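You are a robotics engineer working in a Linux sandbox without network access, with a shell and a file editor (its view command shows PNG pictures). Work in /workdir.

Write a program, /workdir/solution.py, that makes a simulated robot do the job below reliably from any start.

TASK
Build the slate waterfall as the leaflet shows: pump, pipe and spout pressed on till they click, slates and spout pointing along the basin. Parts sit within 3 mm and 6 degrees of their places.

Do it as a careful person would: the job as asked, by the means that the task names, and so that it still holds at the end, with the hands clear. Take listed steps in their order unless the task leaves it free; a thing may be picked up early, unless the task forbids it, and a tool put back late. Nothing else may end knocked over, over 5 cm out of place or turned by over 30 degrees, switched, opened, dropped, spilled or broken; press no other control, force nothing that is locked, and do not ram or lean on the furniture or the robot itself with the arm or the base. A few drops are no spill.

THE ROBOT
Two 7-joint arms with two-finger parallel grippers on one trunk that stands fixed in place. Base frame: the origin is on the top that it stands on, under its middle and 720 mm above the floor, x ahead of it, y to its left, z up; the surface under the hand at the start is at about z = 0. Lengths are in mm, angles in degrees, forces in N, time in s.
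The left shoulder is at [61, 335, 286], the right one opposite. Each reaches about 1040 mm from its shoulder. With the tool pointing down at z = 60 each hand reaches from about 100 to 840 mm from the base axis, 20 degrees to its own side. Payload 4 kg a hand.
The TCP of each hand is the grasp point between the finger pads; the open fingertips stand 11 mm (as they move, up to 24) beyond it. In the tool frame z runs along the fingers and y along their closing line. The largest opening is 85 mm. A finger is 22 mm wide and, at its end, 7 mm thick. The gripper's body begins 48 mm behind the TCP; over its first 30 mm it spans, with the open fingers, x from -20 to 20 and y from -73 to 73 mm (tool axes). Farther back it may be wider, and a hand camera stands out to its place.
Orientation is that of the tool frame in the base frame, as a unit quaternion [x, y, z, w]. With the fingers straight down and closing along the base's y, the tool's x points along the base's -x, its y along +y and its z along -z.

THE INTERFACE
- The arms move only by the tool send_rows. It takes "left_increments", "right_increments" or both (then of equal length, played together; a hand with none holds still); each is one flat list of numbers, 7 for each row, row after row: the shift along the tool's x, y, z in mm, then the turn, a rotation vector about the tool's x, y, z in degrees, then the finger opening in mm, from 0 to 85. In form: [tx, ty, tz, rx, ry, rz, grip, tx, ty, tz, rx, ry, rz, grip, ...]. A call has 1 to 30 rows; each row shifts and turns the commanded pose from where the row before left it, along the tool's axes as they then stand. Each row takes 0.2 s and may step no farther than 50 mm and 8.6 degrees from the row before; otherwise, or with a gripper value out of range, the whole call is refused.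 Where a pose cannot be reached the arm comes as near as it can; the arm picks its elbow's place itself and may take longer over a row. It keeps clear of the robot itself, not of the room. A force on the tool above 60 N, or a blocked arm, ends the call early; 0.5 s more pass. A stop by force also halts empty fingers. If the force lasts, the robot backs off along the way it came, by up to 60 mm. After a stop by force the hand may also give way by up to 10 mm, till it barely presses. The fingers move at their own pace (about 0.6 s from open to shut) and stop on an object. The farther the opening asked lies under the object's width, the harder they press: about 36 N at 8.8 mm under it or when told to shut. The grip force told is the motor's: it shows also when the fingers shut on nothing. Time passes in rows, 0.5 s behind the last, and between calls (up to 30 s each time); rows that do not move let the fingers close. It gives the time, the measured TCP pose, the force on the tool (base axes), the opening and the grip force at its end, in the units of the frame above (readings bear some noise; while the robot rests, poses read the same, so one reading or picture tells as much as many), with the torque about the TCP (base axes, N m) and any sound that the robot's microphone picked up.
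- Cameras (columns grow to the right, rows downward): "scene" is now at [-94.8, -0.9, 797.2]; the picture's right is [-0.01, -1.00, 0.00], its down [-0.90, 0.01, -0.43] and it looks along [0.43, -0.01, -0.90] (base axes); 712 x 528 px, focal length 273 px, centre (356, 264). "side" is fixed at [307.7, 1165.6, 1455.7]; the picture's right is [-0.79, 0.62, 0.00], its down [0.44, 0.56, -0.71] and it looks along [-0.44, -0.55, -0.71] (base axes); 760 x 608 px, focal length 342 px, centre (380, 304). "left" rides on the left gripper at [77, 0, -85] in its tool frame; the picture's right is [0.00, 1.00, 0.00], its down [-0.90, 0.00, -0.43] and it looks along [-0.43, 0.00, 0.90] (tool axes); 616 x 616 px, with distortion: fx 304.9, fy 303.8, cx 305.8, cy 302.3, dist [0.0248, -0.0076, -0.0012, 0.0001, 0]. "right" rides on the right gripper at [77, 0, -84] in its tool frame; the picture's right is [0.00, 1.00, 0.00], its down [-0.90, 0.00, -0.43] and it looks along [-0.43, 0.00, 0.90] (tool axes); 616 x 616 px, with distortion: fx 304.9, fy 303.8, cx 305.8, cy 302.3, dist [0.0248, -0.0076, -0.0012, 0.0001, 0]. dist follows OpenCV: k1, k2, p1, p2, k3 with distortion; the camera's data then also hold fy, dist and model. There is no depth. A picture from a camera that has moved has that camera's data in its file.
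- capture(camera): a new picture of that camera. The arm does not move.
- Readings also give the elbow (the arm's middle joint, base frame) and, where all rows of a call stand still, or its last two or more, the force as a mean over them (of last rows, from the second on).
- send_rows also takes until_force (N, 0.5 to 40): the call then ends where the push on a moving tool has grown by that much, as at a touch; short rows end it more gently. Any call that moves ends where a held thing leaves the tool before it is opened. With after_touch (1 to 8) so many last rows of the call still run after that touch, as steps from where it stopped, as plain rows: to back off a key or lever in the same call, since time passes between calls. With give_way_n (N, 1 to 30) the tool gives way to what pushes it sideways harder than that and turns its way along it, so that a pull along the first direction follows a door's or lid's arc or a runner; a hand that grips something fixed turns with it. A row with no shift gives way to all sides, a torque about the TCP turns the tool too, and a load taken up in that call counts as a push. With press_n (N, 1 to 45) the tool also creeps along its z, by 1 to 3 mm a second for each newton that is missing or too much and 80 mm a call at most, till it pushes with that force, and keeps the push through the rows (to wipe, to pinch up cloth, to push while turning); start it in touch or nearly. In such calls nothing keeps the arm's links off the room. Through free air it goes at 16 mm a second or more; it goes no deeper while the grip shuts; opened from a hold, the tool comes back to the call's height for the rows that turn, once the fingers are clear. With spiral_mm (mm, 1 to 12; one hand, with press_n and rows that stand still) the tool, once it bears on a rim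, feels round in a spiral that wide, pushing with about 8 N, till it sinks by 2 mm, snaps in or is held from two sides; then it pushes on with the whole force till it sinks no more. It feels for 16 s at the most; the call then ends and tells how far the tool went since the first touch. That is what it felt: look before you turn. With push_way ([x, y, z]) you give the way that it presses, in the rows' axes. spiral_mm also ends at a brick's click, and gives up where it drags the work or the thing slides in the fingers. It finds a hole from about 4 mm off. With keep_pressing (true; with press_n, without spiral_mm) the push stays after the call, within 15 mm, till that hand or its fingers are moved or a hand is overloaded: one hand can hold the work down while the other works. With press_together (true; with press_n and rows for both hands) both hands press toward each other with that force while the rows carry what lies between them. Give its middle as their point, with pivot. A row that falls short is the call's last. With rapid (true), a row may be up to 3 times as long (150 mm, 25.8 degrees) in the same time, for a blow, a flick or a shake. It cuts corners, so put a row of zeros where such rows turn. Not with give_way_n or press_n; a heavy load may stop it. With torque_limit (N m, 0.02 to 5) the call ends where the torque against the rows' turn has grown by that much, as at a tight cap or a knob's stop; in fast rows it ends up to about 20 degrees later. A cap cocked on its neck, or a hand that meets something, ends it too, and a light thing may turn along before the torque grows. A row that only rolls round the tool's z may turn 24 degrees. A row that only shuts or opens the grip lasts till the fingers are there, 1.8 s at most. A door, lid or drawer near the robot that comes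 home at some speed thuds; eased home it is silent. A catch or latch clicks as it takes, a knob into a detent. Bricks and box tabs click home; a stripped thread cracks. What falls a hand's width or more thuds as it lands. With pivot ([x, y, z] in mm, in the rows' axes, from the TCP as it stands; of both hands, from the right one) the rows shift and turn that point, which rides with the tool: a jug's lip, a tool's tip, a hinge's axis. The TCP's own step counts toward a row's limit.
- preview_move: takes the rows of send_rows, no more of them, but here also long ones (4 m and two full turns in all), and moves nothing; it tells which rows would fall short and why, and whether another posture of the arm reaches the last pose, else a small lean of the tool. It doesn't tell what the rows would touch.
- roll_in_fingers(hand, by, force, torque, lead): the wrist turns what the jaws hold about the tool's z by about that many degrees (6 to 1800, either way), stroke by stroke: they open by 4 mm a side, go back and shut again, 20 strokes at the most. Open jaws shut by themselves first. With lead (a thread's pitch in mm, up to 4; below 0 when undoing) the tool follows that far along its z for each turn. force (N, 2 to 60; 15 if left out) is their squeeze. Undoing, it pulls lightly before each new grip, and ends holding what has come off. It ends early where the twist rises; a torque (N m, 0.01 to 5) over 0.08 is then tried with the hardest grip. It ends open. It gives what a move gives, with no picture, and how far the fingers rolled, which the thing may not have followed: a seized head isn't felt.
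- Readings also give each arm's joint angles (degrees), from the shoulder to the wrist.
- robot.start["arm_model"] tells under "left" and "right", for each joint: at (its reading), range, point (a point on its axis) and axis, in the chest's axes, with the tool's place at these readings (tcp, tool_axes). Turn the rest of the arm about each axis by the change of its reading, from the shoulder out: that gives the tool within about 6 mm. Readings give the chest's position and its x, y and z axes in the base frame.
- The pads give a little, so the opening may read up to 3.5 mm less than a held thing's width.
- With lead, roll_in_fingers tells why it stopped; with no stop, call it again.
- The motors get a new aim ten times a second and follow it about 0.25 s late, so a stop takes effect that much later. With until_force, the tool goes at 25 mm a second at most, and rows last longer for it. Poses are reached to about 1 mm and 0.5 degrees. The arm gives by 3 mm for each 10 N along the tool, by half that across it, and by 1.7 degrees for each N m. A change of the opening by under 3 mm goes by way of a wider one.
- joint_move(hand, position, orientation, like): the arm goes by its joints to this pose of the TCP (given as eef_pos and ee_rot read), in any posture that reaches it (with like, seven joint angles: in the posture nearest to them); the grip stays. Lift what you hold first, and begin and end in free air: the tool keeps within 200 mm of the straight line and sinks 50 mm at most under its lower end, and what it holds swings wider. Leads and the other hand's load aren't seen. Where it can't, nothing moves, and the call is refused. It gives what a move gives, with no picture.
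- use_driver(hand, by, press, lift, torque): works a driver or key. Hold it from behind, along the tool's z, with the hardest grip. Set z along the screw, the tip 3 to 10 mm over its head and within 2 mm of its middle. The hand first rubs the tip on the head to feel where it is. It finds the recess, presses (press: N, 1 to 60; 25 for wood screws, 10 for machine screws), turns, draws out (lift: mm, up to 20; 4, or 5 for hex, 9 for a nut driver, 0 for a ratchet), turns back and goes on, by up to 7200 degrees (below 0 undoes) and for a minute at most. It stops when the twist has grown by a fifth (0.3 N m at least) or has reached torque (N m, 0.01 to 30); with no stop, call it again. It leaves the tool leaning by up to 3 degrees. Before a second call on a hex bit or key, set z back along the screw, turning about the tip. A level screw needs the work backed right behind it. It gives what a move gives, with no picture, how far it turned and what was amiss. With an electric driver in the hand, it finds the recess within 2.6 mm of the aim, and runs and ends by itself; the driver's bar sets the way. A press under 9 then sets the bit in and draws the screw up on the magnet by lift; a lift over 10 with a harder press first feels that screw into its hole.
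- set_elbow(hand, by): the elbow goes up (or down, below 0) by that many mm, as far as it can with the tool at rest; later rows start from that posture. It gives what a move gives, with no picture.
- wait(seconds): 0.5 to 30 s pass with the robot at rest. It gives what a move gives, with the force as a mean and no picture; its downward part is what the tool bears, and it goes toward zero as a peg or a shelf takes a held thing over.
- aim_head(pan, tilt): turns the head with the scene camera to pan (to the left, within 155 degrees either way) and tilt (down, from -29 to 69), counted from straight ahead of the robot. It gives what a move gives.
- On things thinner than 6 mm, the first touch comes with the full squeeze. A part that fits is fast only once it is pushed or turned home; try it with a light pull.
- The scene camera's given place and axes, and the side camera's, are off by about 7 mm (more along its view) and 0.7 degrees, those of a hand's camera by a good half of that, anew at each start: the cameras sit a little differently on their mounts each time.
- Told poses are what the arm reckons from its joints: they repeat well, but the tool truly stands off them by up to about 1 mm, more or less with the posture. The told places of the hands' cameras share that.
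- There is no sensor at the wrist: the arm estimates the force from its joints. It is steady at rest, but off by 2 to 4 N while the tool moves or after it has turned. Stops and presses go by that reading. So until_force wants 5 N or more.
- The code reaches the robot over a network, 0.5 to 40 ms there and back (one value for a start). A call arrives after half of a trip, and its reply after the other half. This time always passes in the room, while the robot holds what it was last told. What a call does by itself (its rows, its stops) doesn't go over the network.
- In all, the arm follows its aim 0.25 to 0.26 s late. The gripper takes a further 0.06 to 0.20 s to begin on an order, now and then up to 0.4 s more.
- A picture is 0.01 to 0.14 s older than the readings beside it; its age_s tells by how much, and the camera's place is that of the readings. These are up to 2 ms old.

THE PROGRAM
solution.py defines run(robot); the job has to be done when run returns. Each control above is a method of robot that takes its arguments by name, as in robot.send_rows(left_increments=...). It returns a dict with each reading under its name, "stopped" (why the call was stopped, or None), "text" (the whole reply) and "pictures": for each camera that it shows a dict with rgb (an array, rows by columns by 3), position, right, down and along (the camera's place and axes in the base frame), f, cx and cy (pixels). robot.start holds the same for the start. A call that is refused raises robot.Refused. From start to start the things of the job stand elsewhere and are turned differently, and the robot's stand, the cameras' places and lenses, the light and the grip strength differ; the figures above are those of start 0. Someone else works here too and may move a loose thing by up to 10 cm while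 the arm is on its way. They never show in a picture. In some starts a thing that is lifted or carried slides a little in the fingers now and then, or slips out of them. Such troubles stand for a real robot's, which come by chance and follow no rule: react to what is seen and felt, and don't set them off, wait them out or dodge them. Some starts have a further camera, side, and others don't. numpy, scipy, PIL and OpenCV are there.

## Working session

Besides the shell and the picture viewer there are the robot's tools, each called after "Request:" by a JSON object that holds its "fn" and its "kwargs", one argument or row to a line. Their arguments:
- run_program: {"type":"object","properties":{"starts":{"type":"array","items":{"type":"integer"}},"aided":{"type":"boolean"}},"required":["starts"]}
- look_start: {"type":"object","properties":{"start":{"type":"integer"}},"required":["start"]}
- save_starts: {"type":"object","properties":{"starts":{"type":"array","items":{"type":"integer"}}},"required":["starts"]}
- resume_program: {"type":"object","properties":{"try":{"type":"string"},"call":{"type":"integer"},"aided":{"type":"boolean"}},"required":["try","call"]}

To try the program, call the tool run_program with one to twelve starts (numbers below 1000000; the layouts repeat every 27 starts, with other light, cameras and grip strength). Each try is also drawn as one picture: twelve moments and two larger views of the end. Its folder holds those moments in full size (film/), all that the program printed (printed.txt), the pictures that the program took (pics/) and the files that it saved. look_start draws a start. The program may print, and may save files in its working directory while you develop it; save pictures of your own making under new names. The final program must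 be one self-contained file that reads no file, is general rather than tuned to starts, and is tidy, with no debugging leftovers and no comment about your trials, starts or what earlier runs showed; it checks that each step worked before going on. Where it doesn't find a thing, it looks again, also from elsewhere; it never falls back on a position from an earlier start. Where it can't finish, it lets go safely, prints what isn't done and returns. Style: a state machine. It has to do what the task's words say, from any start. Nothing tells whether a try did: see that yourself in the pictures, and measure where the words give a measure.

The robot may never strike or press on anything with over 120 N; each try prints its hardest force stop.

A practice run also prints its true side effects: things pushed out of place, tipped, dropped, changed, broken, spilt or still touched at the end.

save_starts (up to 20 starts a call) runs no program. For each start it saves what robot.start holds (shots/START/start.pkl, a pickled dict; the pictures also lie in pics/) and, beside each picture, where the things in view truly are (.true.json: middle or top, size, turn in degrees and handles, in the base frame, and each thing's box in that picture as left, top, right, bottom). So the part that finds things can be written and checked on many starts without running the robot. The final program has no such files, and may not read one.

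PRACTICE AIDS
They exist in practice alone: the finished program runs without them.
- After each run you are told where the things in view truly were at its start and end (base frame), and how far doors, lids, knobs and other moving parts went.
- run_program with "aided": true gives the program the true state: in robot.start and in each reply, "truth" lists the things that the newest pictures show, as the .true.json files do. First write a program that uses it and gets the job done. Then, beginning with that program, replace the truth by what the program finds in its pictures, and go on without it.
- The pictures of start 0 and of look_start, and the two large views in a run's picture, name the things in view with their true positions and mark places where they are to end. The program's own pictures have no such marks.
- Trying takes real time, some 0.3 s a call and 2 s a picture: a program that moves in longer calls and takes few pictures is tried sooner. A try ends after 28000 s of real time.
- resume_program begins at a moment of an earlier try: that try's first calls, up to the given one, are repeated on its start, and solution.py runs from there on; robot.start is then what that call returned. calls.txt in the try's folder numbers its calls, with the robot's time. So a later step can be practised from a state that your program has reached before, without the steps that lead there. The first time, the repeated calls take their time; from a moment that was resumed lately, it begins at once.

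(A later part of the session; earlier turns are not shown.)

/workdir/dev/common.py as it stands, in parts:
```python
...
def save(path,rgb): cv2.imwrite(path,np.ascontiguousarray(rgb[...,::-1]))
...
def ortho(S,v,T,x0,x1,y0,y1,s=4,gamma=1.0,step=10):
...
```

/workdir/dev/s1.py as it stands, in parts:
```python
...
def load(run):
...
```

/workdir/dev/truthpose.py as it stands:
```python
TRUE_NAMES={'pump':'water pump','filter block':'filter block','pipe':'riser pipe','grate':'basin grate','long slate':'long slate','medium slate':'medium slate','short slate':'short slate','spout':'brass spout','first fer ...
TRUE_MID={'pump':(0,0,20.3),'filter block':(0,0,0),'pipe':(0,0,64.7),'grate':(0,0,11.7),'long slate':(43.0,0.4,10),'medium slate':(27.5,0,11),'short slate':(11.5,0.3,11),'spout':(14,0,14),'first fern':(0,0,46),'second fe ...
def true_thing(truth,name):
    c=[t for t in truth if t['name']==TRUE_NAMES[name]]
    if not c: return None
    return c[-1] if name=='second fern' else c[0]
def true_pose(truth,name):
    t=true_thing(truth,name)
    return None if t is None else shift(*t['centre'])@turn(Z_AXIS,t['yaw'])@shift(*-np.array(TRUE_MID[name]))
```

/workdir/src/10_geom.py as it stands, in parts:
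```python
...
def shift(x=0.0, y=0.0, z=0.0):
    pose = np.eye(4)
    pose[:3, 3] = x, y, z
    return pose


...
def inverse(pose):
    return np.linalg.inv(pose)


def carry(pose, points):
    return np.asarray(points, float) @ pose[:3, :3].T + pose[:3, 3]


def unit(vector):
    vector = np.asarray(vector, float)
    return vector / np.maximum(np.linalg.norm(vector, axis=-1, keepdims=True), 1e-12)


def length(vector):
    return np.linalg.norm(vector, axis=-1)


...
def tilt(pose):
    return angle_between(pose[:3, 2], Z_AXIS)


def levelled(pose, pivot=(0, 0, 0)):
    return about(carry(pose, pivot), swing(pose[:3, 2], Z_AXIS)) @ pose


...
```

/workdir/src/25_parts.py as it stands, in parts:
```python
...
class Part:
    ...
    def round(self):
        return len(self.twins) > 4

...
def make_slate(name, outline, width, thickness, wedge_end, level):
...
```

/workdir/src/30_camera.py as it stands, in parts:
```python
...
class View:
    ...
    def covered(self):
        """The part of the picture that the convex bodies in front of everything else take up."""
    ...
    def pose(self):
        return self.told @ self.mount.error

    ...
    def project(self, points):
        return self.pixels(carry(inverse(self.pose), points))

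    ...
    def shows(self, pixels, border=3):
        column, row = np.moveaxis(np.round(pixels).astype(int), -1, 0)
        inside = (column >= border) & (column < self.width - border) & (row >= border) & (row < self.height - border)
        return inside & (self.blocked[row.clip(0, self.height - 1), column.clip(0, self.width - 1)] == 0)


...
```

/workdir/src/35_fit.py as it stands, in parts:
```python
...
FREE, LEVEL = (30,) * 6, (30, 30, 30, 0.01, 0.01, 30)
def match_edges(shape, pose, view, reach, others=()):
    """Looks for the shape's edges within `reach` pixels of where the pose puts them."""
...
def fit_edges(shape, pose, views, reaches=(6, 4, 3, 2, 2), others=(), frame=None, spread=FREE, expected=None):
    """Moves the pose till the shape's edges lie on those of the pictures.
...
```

View /tmp/007_start34.png

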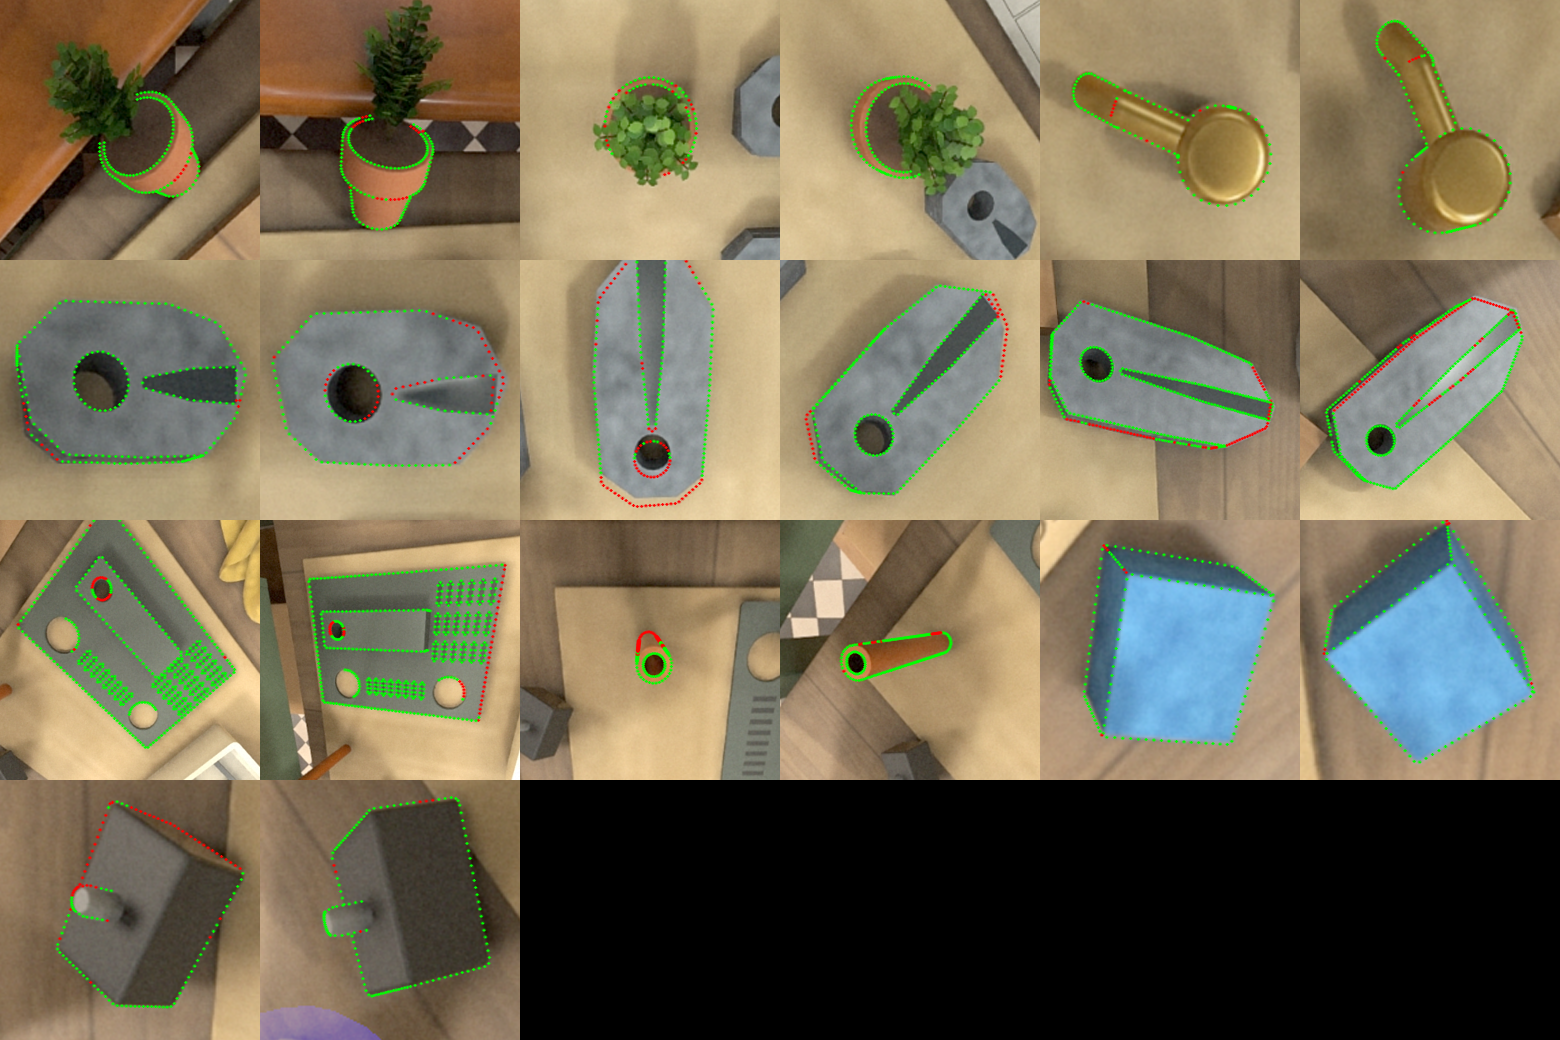

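```bash
cd /workdir/dev; cat >> s1.py <<'E'
def cached(run):
    cell,V,M,n,names,truth=load(run)
    out,ms,cell.basin.pose,cell.board=pickle.load(open(f'/tmp/{run}.pkl','rb'))
    for k,(e,w) in ms.items(): M[k].error=e; M[k].white=w
    for v in V: v.blocked=v.covered()
    for p in cell.kit: p.pose=out.get(p.name)
    return cell,V,M,n,names,truth
E
cat > q5.py <<'E'
from s1 import *
ims={}
for run in ('007_start34','007_start39','007_start45','007_start50'):
    cell,V,M,n,names,truth=cached(run)
    for p in cell.kit[4:7]:
        if true_thing(truth,p.name)['tilt']: continue
        vs=[v for v,m in zip(V[n:],names) if m==p.name]
        T=levelled(p.pose,p.shape.middle); T[2,3]=true_pose(truth,p.name)[2,3]-0.7
        for v in vs[:2 if p is cell.kit[4] else 1]:
            f=fit_edges(p.shape,T,[v],(8,6,4,3,2,2),spread=(30,30,0.01,.01,.01,30)); th=p.shape.corners[:,2].max(); x1=p.shape.corners[:,0].max()+6
            im=ortho(S,v,f.pose@shift(z=th),-28,x1,-32,32,5,0.8)
            for q in p.shape.points[p.shape.points[:,2]>th-.01]: cv2.circle(im,(int((q[0]+28)*40),int((32-q[1])*40)),7,(0,255,0),-1,cv2.LINE_AA,3)
            ims.setdefault(p.name,[]).append(im)
save('/tmp/m.png',np.hstack([np.vstack(L) for L in ims.values()]))
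E
python3 q5.py
```

```text
(no output)
```

View /tmp/m.png

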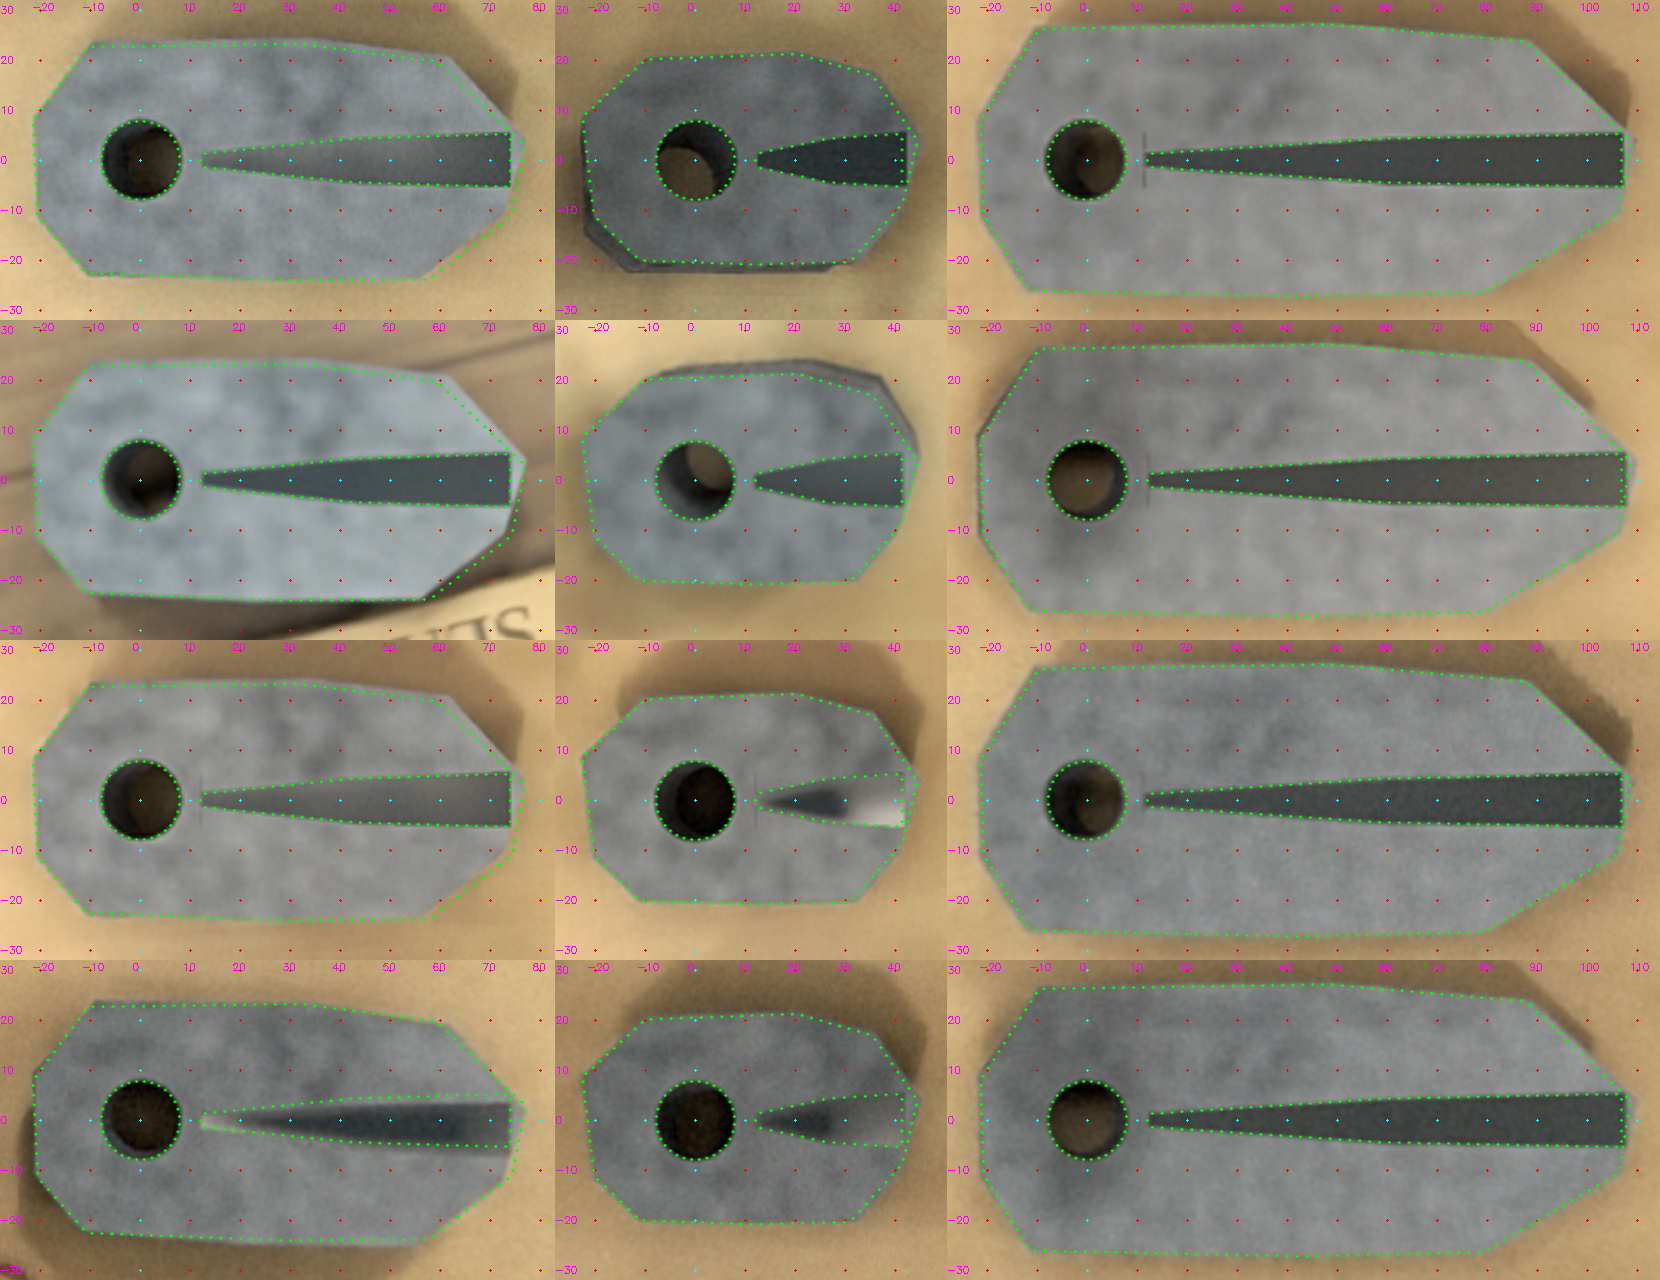

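```bash
cd /workdir/dev; cat > q6.py <<'E'
from s1 import *
data={}
for run in ('007_start34','007_start39','007_start45','007_start50'):
    cell,V,M,n,names,truth=cached(run)
    for p in cell.kit[4:7]:
        vs=[v for v,m in zip(V[n:],names) if m==p.name]
        more=[v for v in V[n:] if v not in vs and v.mount is vs[0].mount and length(v.eye-p.middle)<260 and v.shows(v.project(carry(p.pose,p.shape.corners))).all()]
        flat=not true_thing(truth,p.name)['tilt']; T=p.pose
        if flat: T=levelled(p.pose,p.shape.middle); T[2,3]=true_pose(truth,p.name)[2,3]-0.7
        data.setdefault(p.name,[]).append([T,vs+more[:4],flat,T[2,3]])
for p,(w,th,we) in zip(cell.kit[4:7],((56,20,106.8),(50,22,74),(44,22,41.3))):
    O=p.shape.corners[:10,:2].copy()
    for it in range(4):
        sh=make_slate('x',O,w,th,we,0).shape; sh.sharp=sh.points[:,2]>th-.01
        P=[];Q=[];W=[]
        for d in data[p.name]:
            f=fit_edges(sh,d[0],d[1],(6,4,3,2,2),spread=LEVEL if d[2] else FREE); d[0]=f.pose
            if it==3: print('   ',len(d[1]),round(f.score,2),round(f.pose[2,3]-d[3],2),round(tilt(f.pose),1))
            for v in d[1]:
                g=fit_edges(sh,f.pose,[v],(2,2),spread=(3,3,.01,.01,.01,3)).pose
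                m=match_edges(sh,g,v,3); R=inverse(g)@v.pose; pt=carry(R,m.local)[:,:2]; sl=(m.slope@R[:3,:3].T)[:,:2]
                k=m.quality>.5; P.append(pt[k]); Q.append((pt+sl*(m.offset/np.sum(sl*sl,1))[:,None])[k])
        P=np.vstack(P);Q=np.vstack(Q)
        def line(a,b):
            t=unit(b-a); nn=np.array([t[1],-t[0]]); s=(P-a)@t/length(b-a); k=(abs((P-a)@nn)<.01)&(s>0)&(s<1)
            r=least_squares(lambda x:x[0]*(1-s[k])+x[1]*s[k]-(Q[k]-a)@nn,[0,0],loss='soft_l1',f_scale=.15).x
            return np.cross(np.r_[a+r[0]*nn,1],np.r_[b+r[1]*nn,1]),r
        L=[line(a,b)[0] for a,b in zip(O,np.roll(O,-1,0))]
        O=np.cross(np.roll(L,1,0),L); O=O[:,:2]/O[:,2:]
        k=length(P)<8.5; c=least_squares(lambda x:length(Q[k]-x[:2])-x[2],[0,0,8],loss='soft_l1',f_scale=.15).x
        O-=c[:2]
        bend=(12+we)/2; Wd=np.array([(12,-1.3),(bend,-4.4),(we,-5.3),(we,5.3),(bend,4.4),(12,1.3)])
        wr=[line(a,b)[1] for a,b in zip(Wd[:5],Wd[1:])]; we+=wr[2].mean()-c[0]
    print(p.name,[tuple(o) for o in O.round(1).tolist()],'hole',c.round(2).tolist(),'wedge',np.round(wr,2).tolist(),round(we,1))
E
python3 q6.py
```

```text
    2 0.9 -0.43 7.1
    2 0.93 -0.76 7.2
    4 0.89 -0.21 0.0
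    5 0.9 -0.69 0.0
long slate [(-21.7, 8.5), (-21.1, -11.7), (-11.7, -26.5), (31.6, -27.3), (80.1, -26.7), (107.8, -10.4), (108.1, 6.4), (89.1, 24.2), (49.6, 27.7), (-10.0, 27.0)] hole [-0.02, 0.02, 7.94] wedge [[0.03, 0.27], [0.31, -0.01], [0.13, -0.01], [0.39, -0.14], [-0.13, 0.09]] 107.9
    6 0.83 0.46 0.0
    3 0.85 -0.16 0.0
    6 0.87 -0.7 0.0
    4 0.88 -0.61 0.0
medium slate [(-21.6, 8.5), (-21.0, -11.5), (-11.3, -22.7), (23.2, -24.2), (55.7, -23.7), (72.4, -10.6), (76.9, 4.3), (61.5, 20.9), (34.0, 24.4), (-10.0, 23.7)] hole [-0.01, 0.02, 7.95] wedge [[0.05, 0.29], [0.34, -0.05], [-0.19, 0.18], [0.41, -0.09], [-0.14, 0.1]] 73.8
    6 0.74 -0.46 0.0
    2 0.86 -0.5 0.0
    5 0.86 -0.69 0.0
    4 0.86 -0.76 0.0
short slate [(-23.0, 8.9), (-20.6, -11.4), (-11.4, -20.2), (13.4, -20.7), (32.5, -20.4), (40.9, -10.7), (45.4, 4.2), (36.0, 17.8), (20.2, 21.9), (-10.0, 20.9)] hole [-0.01, 0.0, 7.99] wedge [[-0.1, 0.21], [0.25, -0.04], [-0.1, 0.09], [0.45, -0.06], [-0.08, 0.13]] 42.0
```

```bash
cd /workdir && grep -E "^[a-z]|hover|lower|left \[|press|open" runs/006_start19/printed.txt | cut -c1-330 | head -64
```

```text
pump cost 1.3544024521956346 grip [ 0.  0. -1.] 52 cpu 0.330297681
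  hover 36.7 [364.7 164.6  62.5] F [ 1.1 -1.7  2.6] w 34.0 37.3 None []
  lower 38.2 [365.3 165.6  53.1] F [-0.8 -2.4 -2.6] w 34.0 36.4 stopped in row 5 (left hand): the force on the tool changed by as much as was asked; the commanded pose now lies on the row's line, as far along as the tool got ['heard: snap', "stopped in row 5 (left hand): the force on the tool changed by as much as was asked; the
   left [0.3 0.6 3.6]
  press 46.6 [364.2 169.2  52.9] F [ 0.5  0.5 -0.1] w 34.0 36.2 stopped in row 5 (left hand): it sank and bears again, or is held from two sides; the commanded pose is now the measured one ['the left tool went since the first touch: [-1.0, 3.5, -0.1]', 'stopped in row 5 (left hand): it sank and bears again, or is held from two s
   left [-0.8  4.2  3.4]
  open 47.6 [364.1 169.3  52.8] F [0.5 0.9 0. ] w 43.2 0.1 None []
filter block cost 3.505479991828703 grip [ 0.34  0.   -0.94] 44 cpu 0.23869758799999996
  hover 67.5 [365.2 117.1  65.1] F [0.7 1.8 4.1] w 35.9 36.4 None []
  lower 68.7 [365.  117.3  65. ] F [ 0.8 -1.1  0.2] w 35.9 35.9 stopped in row 3 (left hand): the force on the tool changed by as much as was asked; the commanded pose now lies on the row's line, as far along as the tool got ["stopped in row 3 (left hand): the force on the tool changed by as much as was asked; the commanded pose
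   left [ 0.  -0.1 13.5]
  press 75.2 [364.  120.3  57. ] F [-1.3  2.7  0.3] w 35.9 35.6 stopped in row 5 (left hand): it sank and bears again, or is held from two sides; the commanded pose is now the measured one ['the left tool went since the first touch: [-1.1, 2.8, -7.8]', 'stopped in row 5 (left hand): it sank and bears again, or is held from two s
   left [-1.   2.9  5.5]
  open 76.4 [364.  120.3  56.9] F [-1.2  1.6 -1.3] w 44.8 0.0 None []
pipe cost 0.17098661970777737 grip [ 0.17  0.   -0.98] 32 cpu 1.8134008930000003
  hover 97.2 [365.4 163.  166.7] F [-1.4  0.8 -1. ] w 13.2 36.9 None []
  lower 98.2 [365.3 163.2 166.7] F [0.  0.4 1.6] w 13.2 36.6 stopped in row 2 (left hand): the force on the tool changed by as much as was asked; the commanded pose now lies on the row's line, as far along as the tool got ["stopped in row 2 (left hand): the force on the tool changed by as much as was asked; the commanded pose no
   left [ 0.3 -0.5 18.1]
  press 112.1 [364.8 166.2 153.1] F [-1.9 -0.5  1.6] w 12.7 36.5 stopped in row 5 (left hand): it sank and bears again, or is held from two sides; the commanded pose is now the measured one ['the left tool went since the first touch: [-0.4, 3.1, -13.4]', 'heard: snap', 'stopped in row 5 (left hand): it sank and bears again, or i
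   left [-0.2  2.5  4.5]
  open 113.0 [364.8 166.2 153. ] F [-1.4 -0.7  1.1] w 23.2 0.1 None []
grate cost 0.8955609004765883 grip [ 0.  0. -1.] 52 cpu 0.14608950399999987
  hover 136.9 [365.5 111.8 206. ] F [-1.5  5.6 -0.2] w 34.0 37.4 None []
  lower 139.2 [365.2 111.6 180.4] F [ 0.6  3.2 -3.4] w 34.0 37.5 stopped in row 9 (left hand): the force on the tool changed by as much as was asked; the commanded pose now lies on the row's line, as far along as the tool got ["stopped in row 9 (left hand): the force on the tool changed by as much as was asked; the commanded pos
   left [ 0.2 -0.4 87.9]
  press 151.7 [365.3 110.6 101.9] F [1.7 4.7 2.3] w 34.0 36.2 None []
   left [ 0.3 -1.4  9.4]
  open 153.5 [365.4 110.6 101.8] F [ 0.4 -1.6 -0.7] w 43.2 0.0 None []
long slate cost 3.3822076813677038 grip [ 0.17  0.   -0.98] 73.4 cpu 0.2611437900000002
  hover 179.1 [364.8 125.7 200.3] F [-0.7  0.9 -1. ] w 55.9 36.5 None []
  lower 180.2 [364.8 125.6 199.6] F [-0.2 -1.1 -3.4] w 55.6 37.0 stopped in row 3 (right hand): the force on the tool changed by as much as was asked; the commanded pose now lies on the row's line, as far along as the tool got ["stopped in row 3 (right hand): the force on the tool changed by as much as was asked; the commanded p
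   left [-0.2  0.3 90.6]
  press 188.9 [357.6 133.8 198.6] F [-1.9 -1.9  3.8] w 55.6 36.7 None ['the right tool went since the first touch: [-7.6, 7.9, -0.7]']
   left [-7.4  8.5 89.6]
  open 190.3 [357.6 133.8 198.9] F [-1.1 -1.8  0.3] w 64.0 0.1 None []
medium slate cost 0.5640687488358681 grip [ 0.  0. -1.] 66.3 cpu 0.13531814099999995
  hover 209.2 [365.3 139.3 204. ] F [-2.2 -0.9 -1.3] w 50.0 36.6 None []
  lower 213.7 [365.5 138.9 123.5] F [-0.1  0.  -2.6] w 50.0 36.7 None []
   left [ 0.5 -0.3 -9.1]
  open 214.8 [365.6 139.  123.6] F [-0.3 -0.1 -0.6] w 57.2 0.0 None []
short slate cost 0.7421868794522191 grip [-0.17  0.   -0.98] 61.1 cpu 0.08786789699999886
  hover 241.7 [364.8 153.9 204.2] F [ 0.2  0.5 -3.2] w 43.5 37.0 None []
  lower 245.2 [365.  153.4 148. ] F [0.3 3.  1.1] w 43.5 37.1 None []
   left [ 0.  -0.4 -7.2]
  open 246.3 [365.2 153.1 147.8] F [ 0.4  0.9 -0.3] w 52.1 0.1 None []
spout cost 1.4176237401624814 grip [-0.17  0.   -0.98] 40 cpu 0.5208324760000007
  hover 272.2 [365.1 162.8 205.3] F [1.3 0.3 0.1] w 22.4 37.1 None []
  lower 273.9 [365.6 162.5 193.7] F [-0.5 -0.3 -0.6] w 22.4 36.6 stopped in row 6 (right hand): the force on the tool changed by as much as was asked; the commanded pose now lies on the row's line, as far along as the tool got ['heard: snap', "stopped in row 6 (right hand): the force on the tool changed by as much as was asked; 
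   left [0.6 0.  5.5]
  press 281.2 [365.7 159.9 193.3] F [-0.6 -0.5  0.1] w 22.4 36.7 stopped in row 5 (right hand): it sank and bears again, or is held from two sides; the commanded pose is now the measured one ['the right tool went since the first touch: [0.2, -2.7, -0.3]', 'heard: pop', 'stopped in row 5 (right hand): it sank and bears again, or 
   left [ 0.7 -2.6  5.1]
  open 282.1 [365.7 159.9 193.2] F [-0.1 -0.6 -0.4] w 31.3 0.0 None []
first fern cost 2.810980012254028 grip [ 0.34  0.   -0.94] 57 cpu 0.8273397780000007
  hover 306.1 [301.3 170.4 119.3] F [ 7.5 -1.7 36.3] w 38.1 35.8 None []
  lower 307.6 [299.7 171.1 110.6] F [-1.  -0.3  1.2] w 37.5 34.5 stopped in row 5 (right hand): the force on the tool changed by as much as was asked; the commanded pose now lies on the row's line, as far along as the tool got ["stopped in row 5 (right hand): the force on the tool changed by as much as was asked; the commanded p
   left [-1.8  3.1 18.6]
  press 324.7 [300.8 170.  110.3] F [ 1.6 -2.5  8.6] w 37.5 34.3 None ['the right tool went since the first touch: [0.6, -0.7, 0.0]']
   left [-0.7  2.  18.3]
  open 326.3 [300.8 169.7 110.4] F [0.5 0.9 0.9] w 48.3 0.1 None []
second fern cost 0.4544594136698987 grip [ 0.  0. -1.] 57 cpu 0.8802694100000004
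  hover 346.8 [307.1  48.1 120.1] F [-2.5 -0.5  0.5] w 38.9 37.4 None []
  lower 349.1 [307.3  47.5  86. ] F [0.  0.8 2.5] w 38.9 36.9 None []
   left [ 0.3 -0.5 -7. ]
  open 350.1 [307.3  47.8  84.8] F [ 0.3  1.8 -0.4] w 48.3 0.0 None []
```

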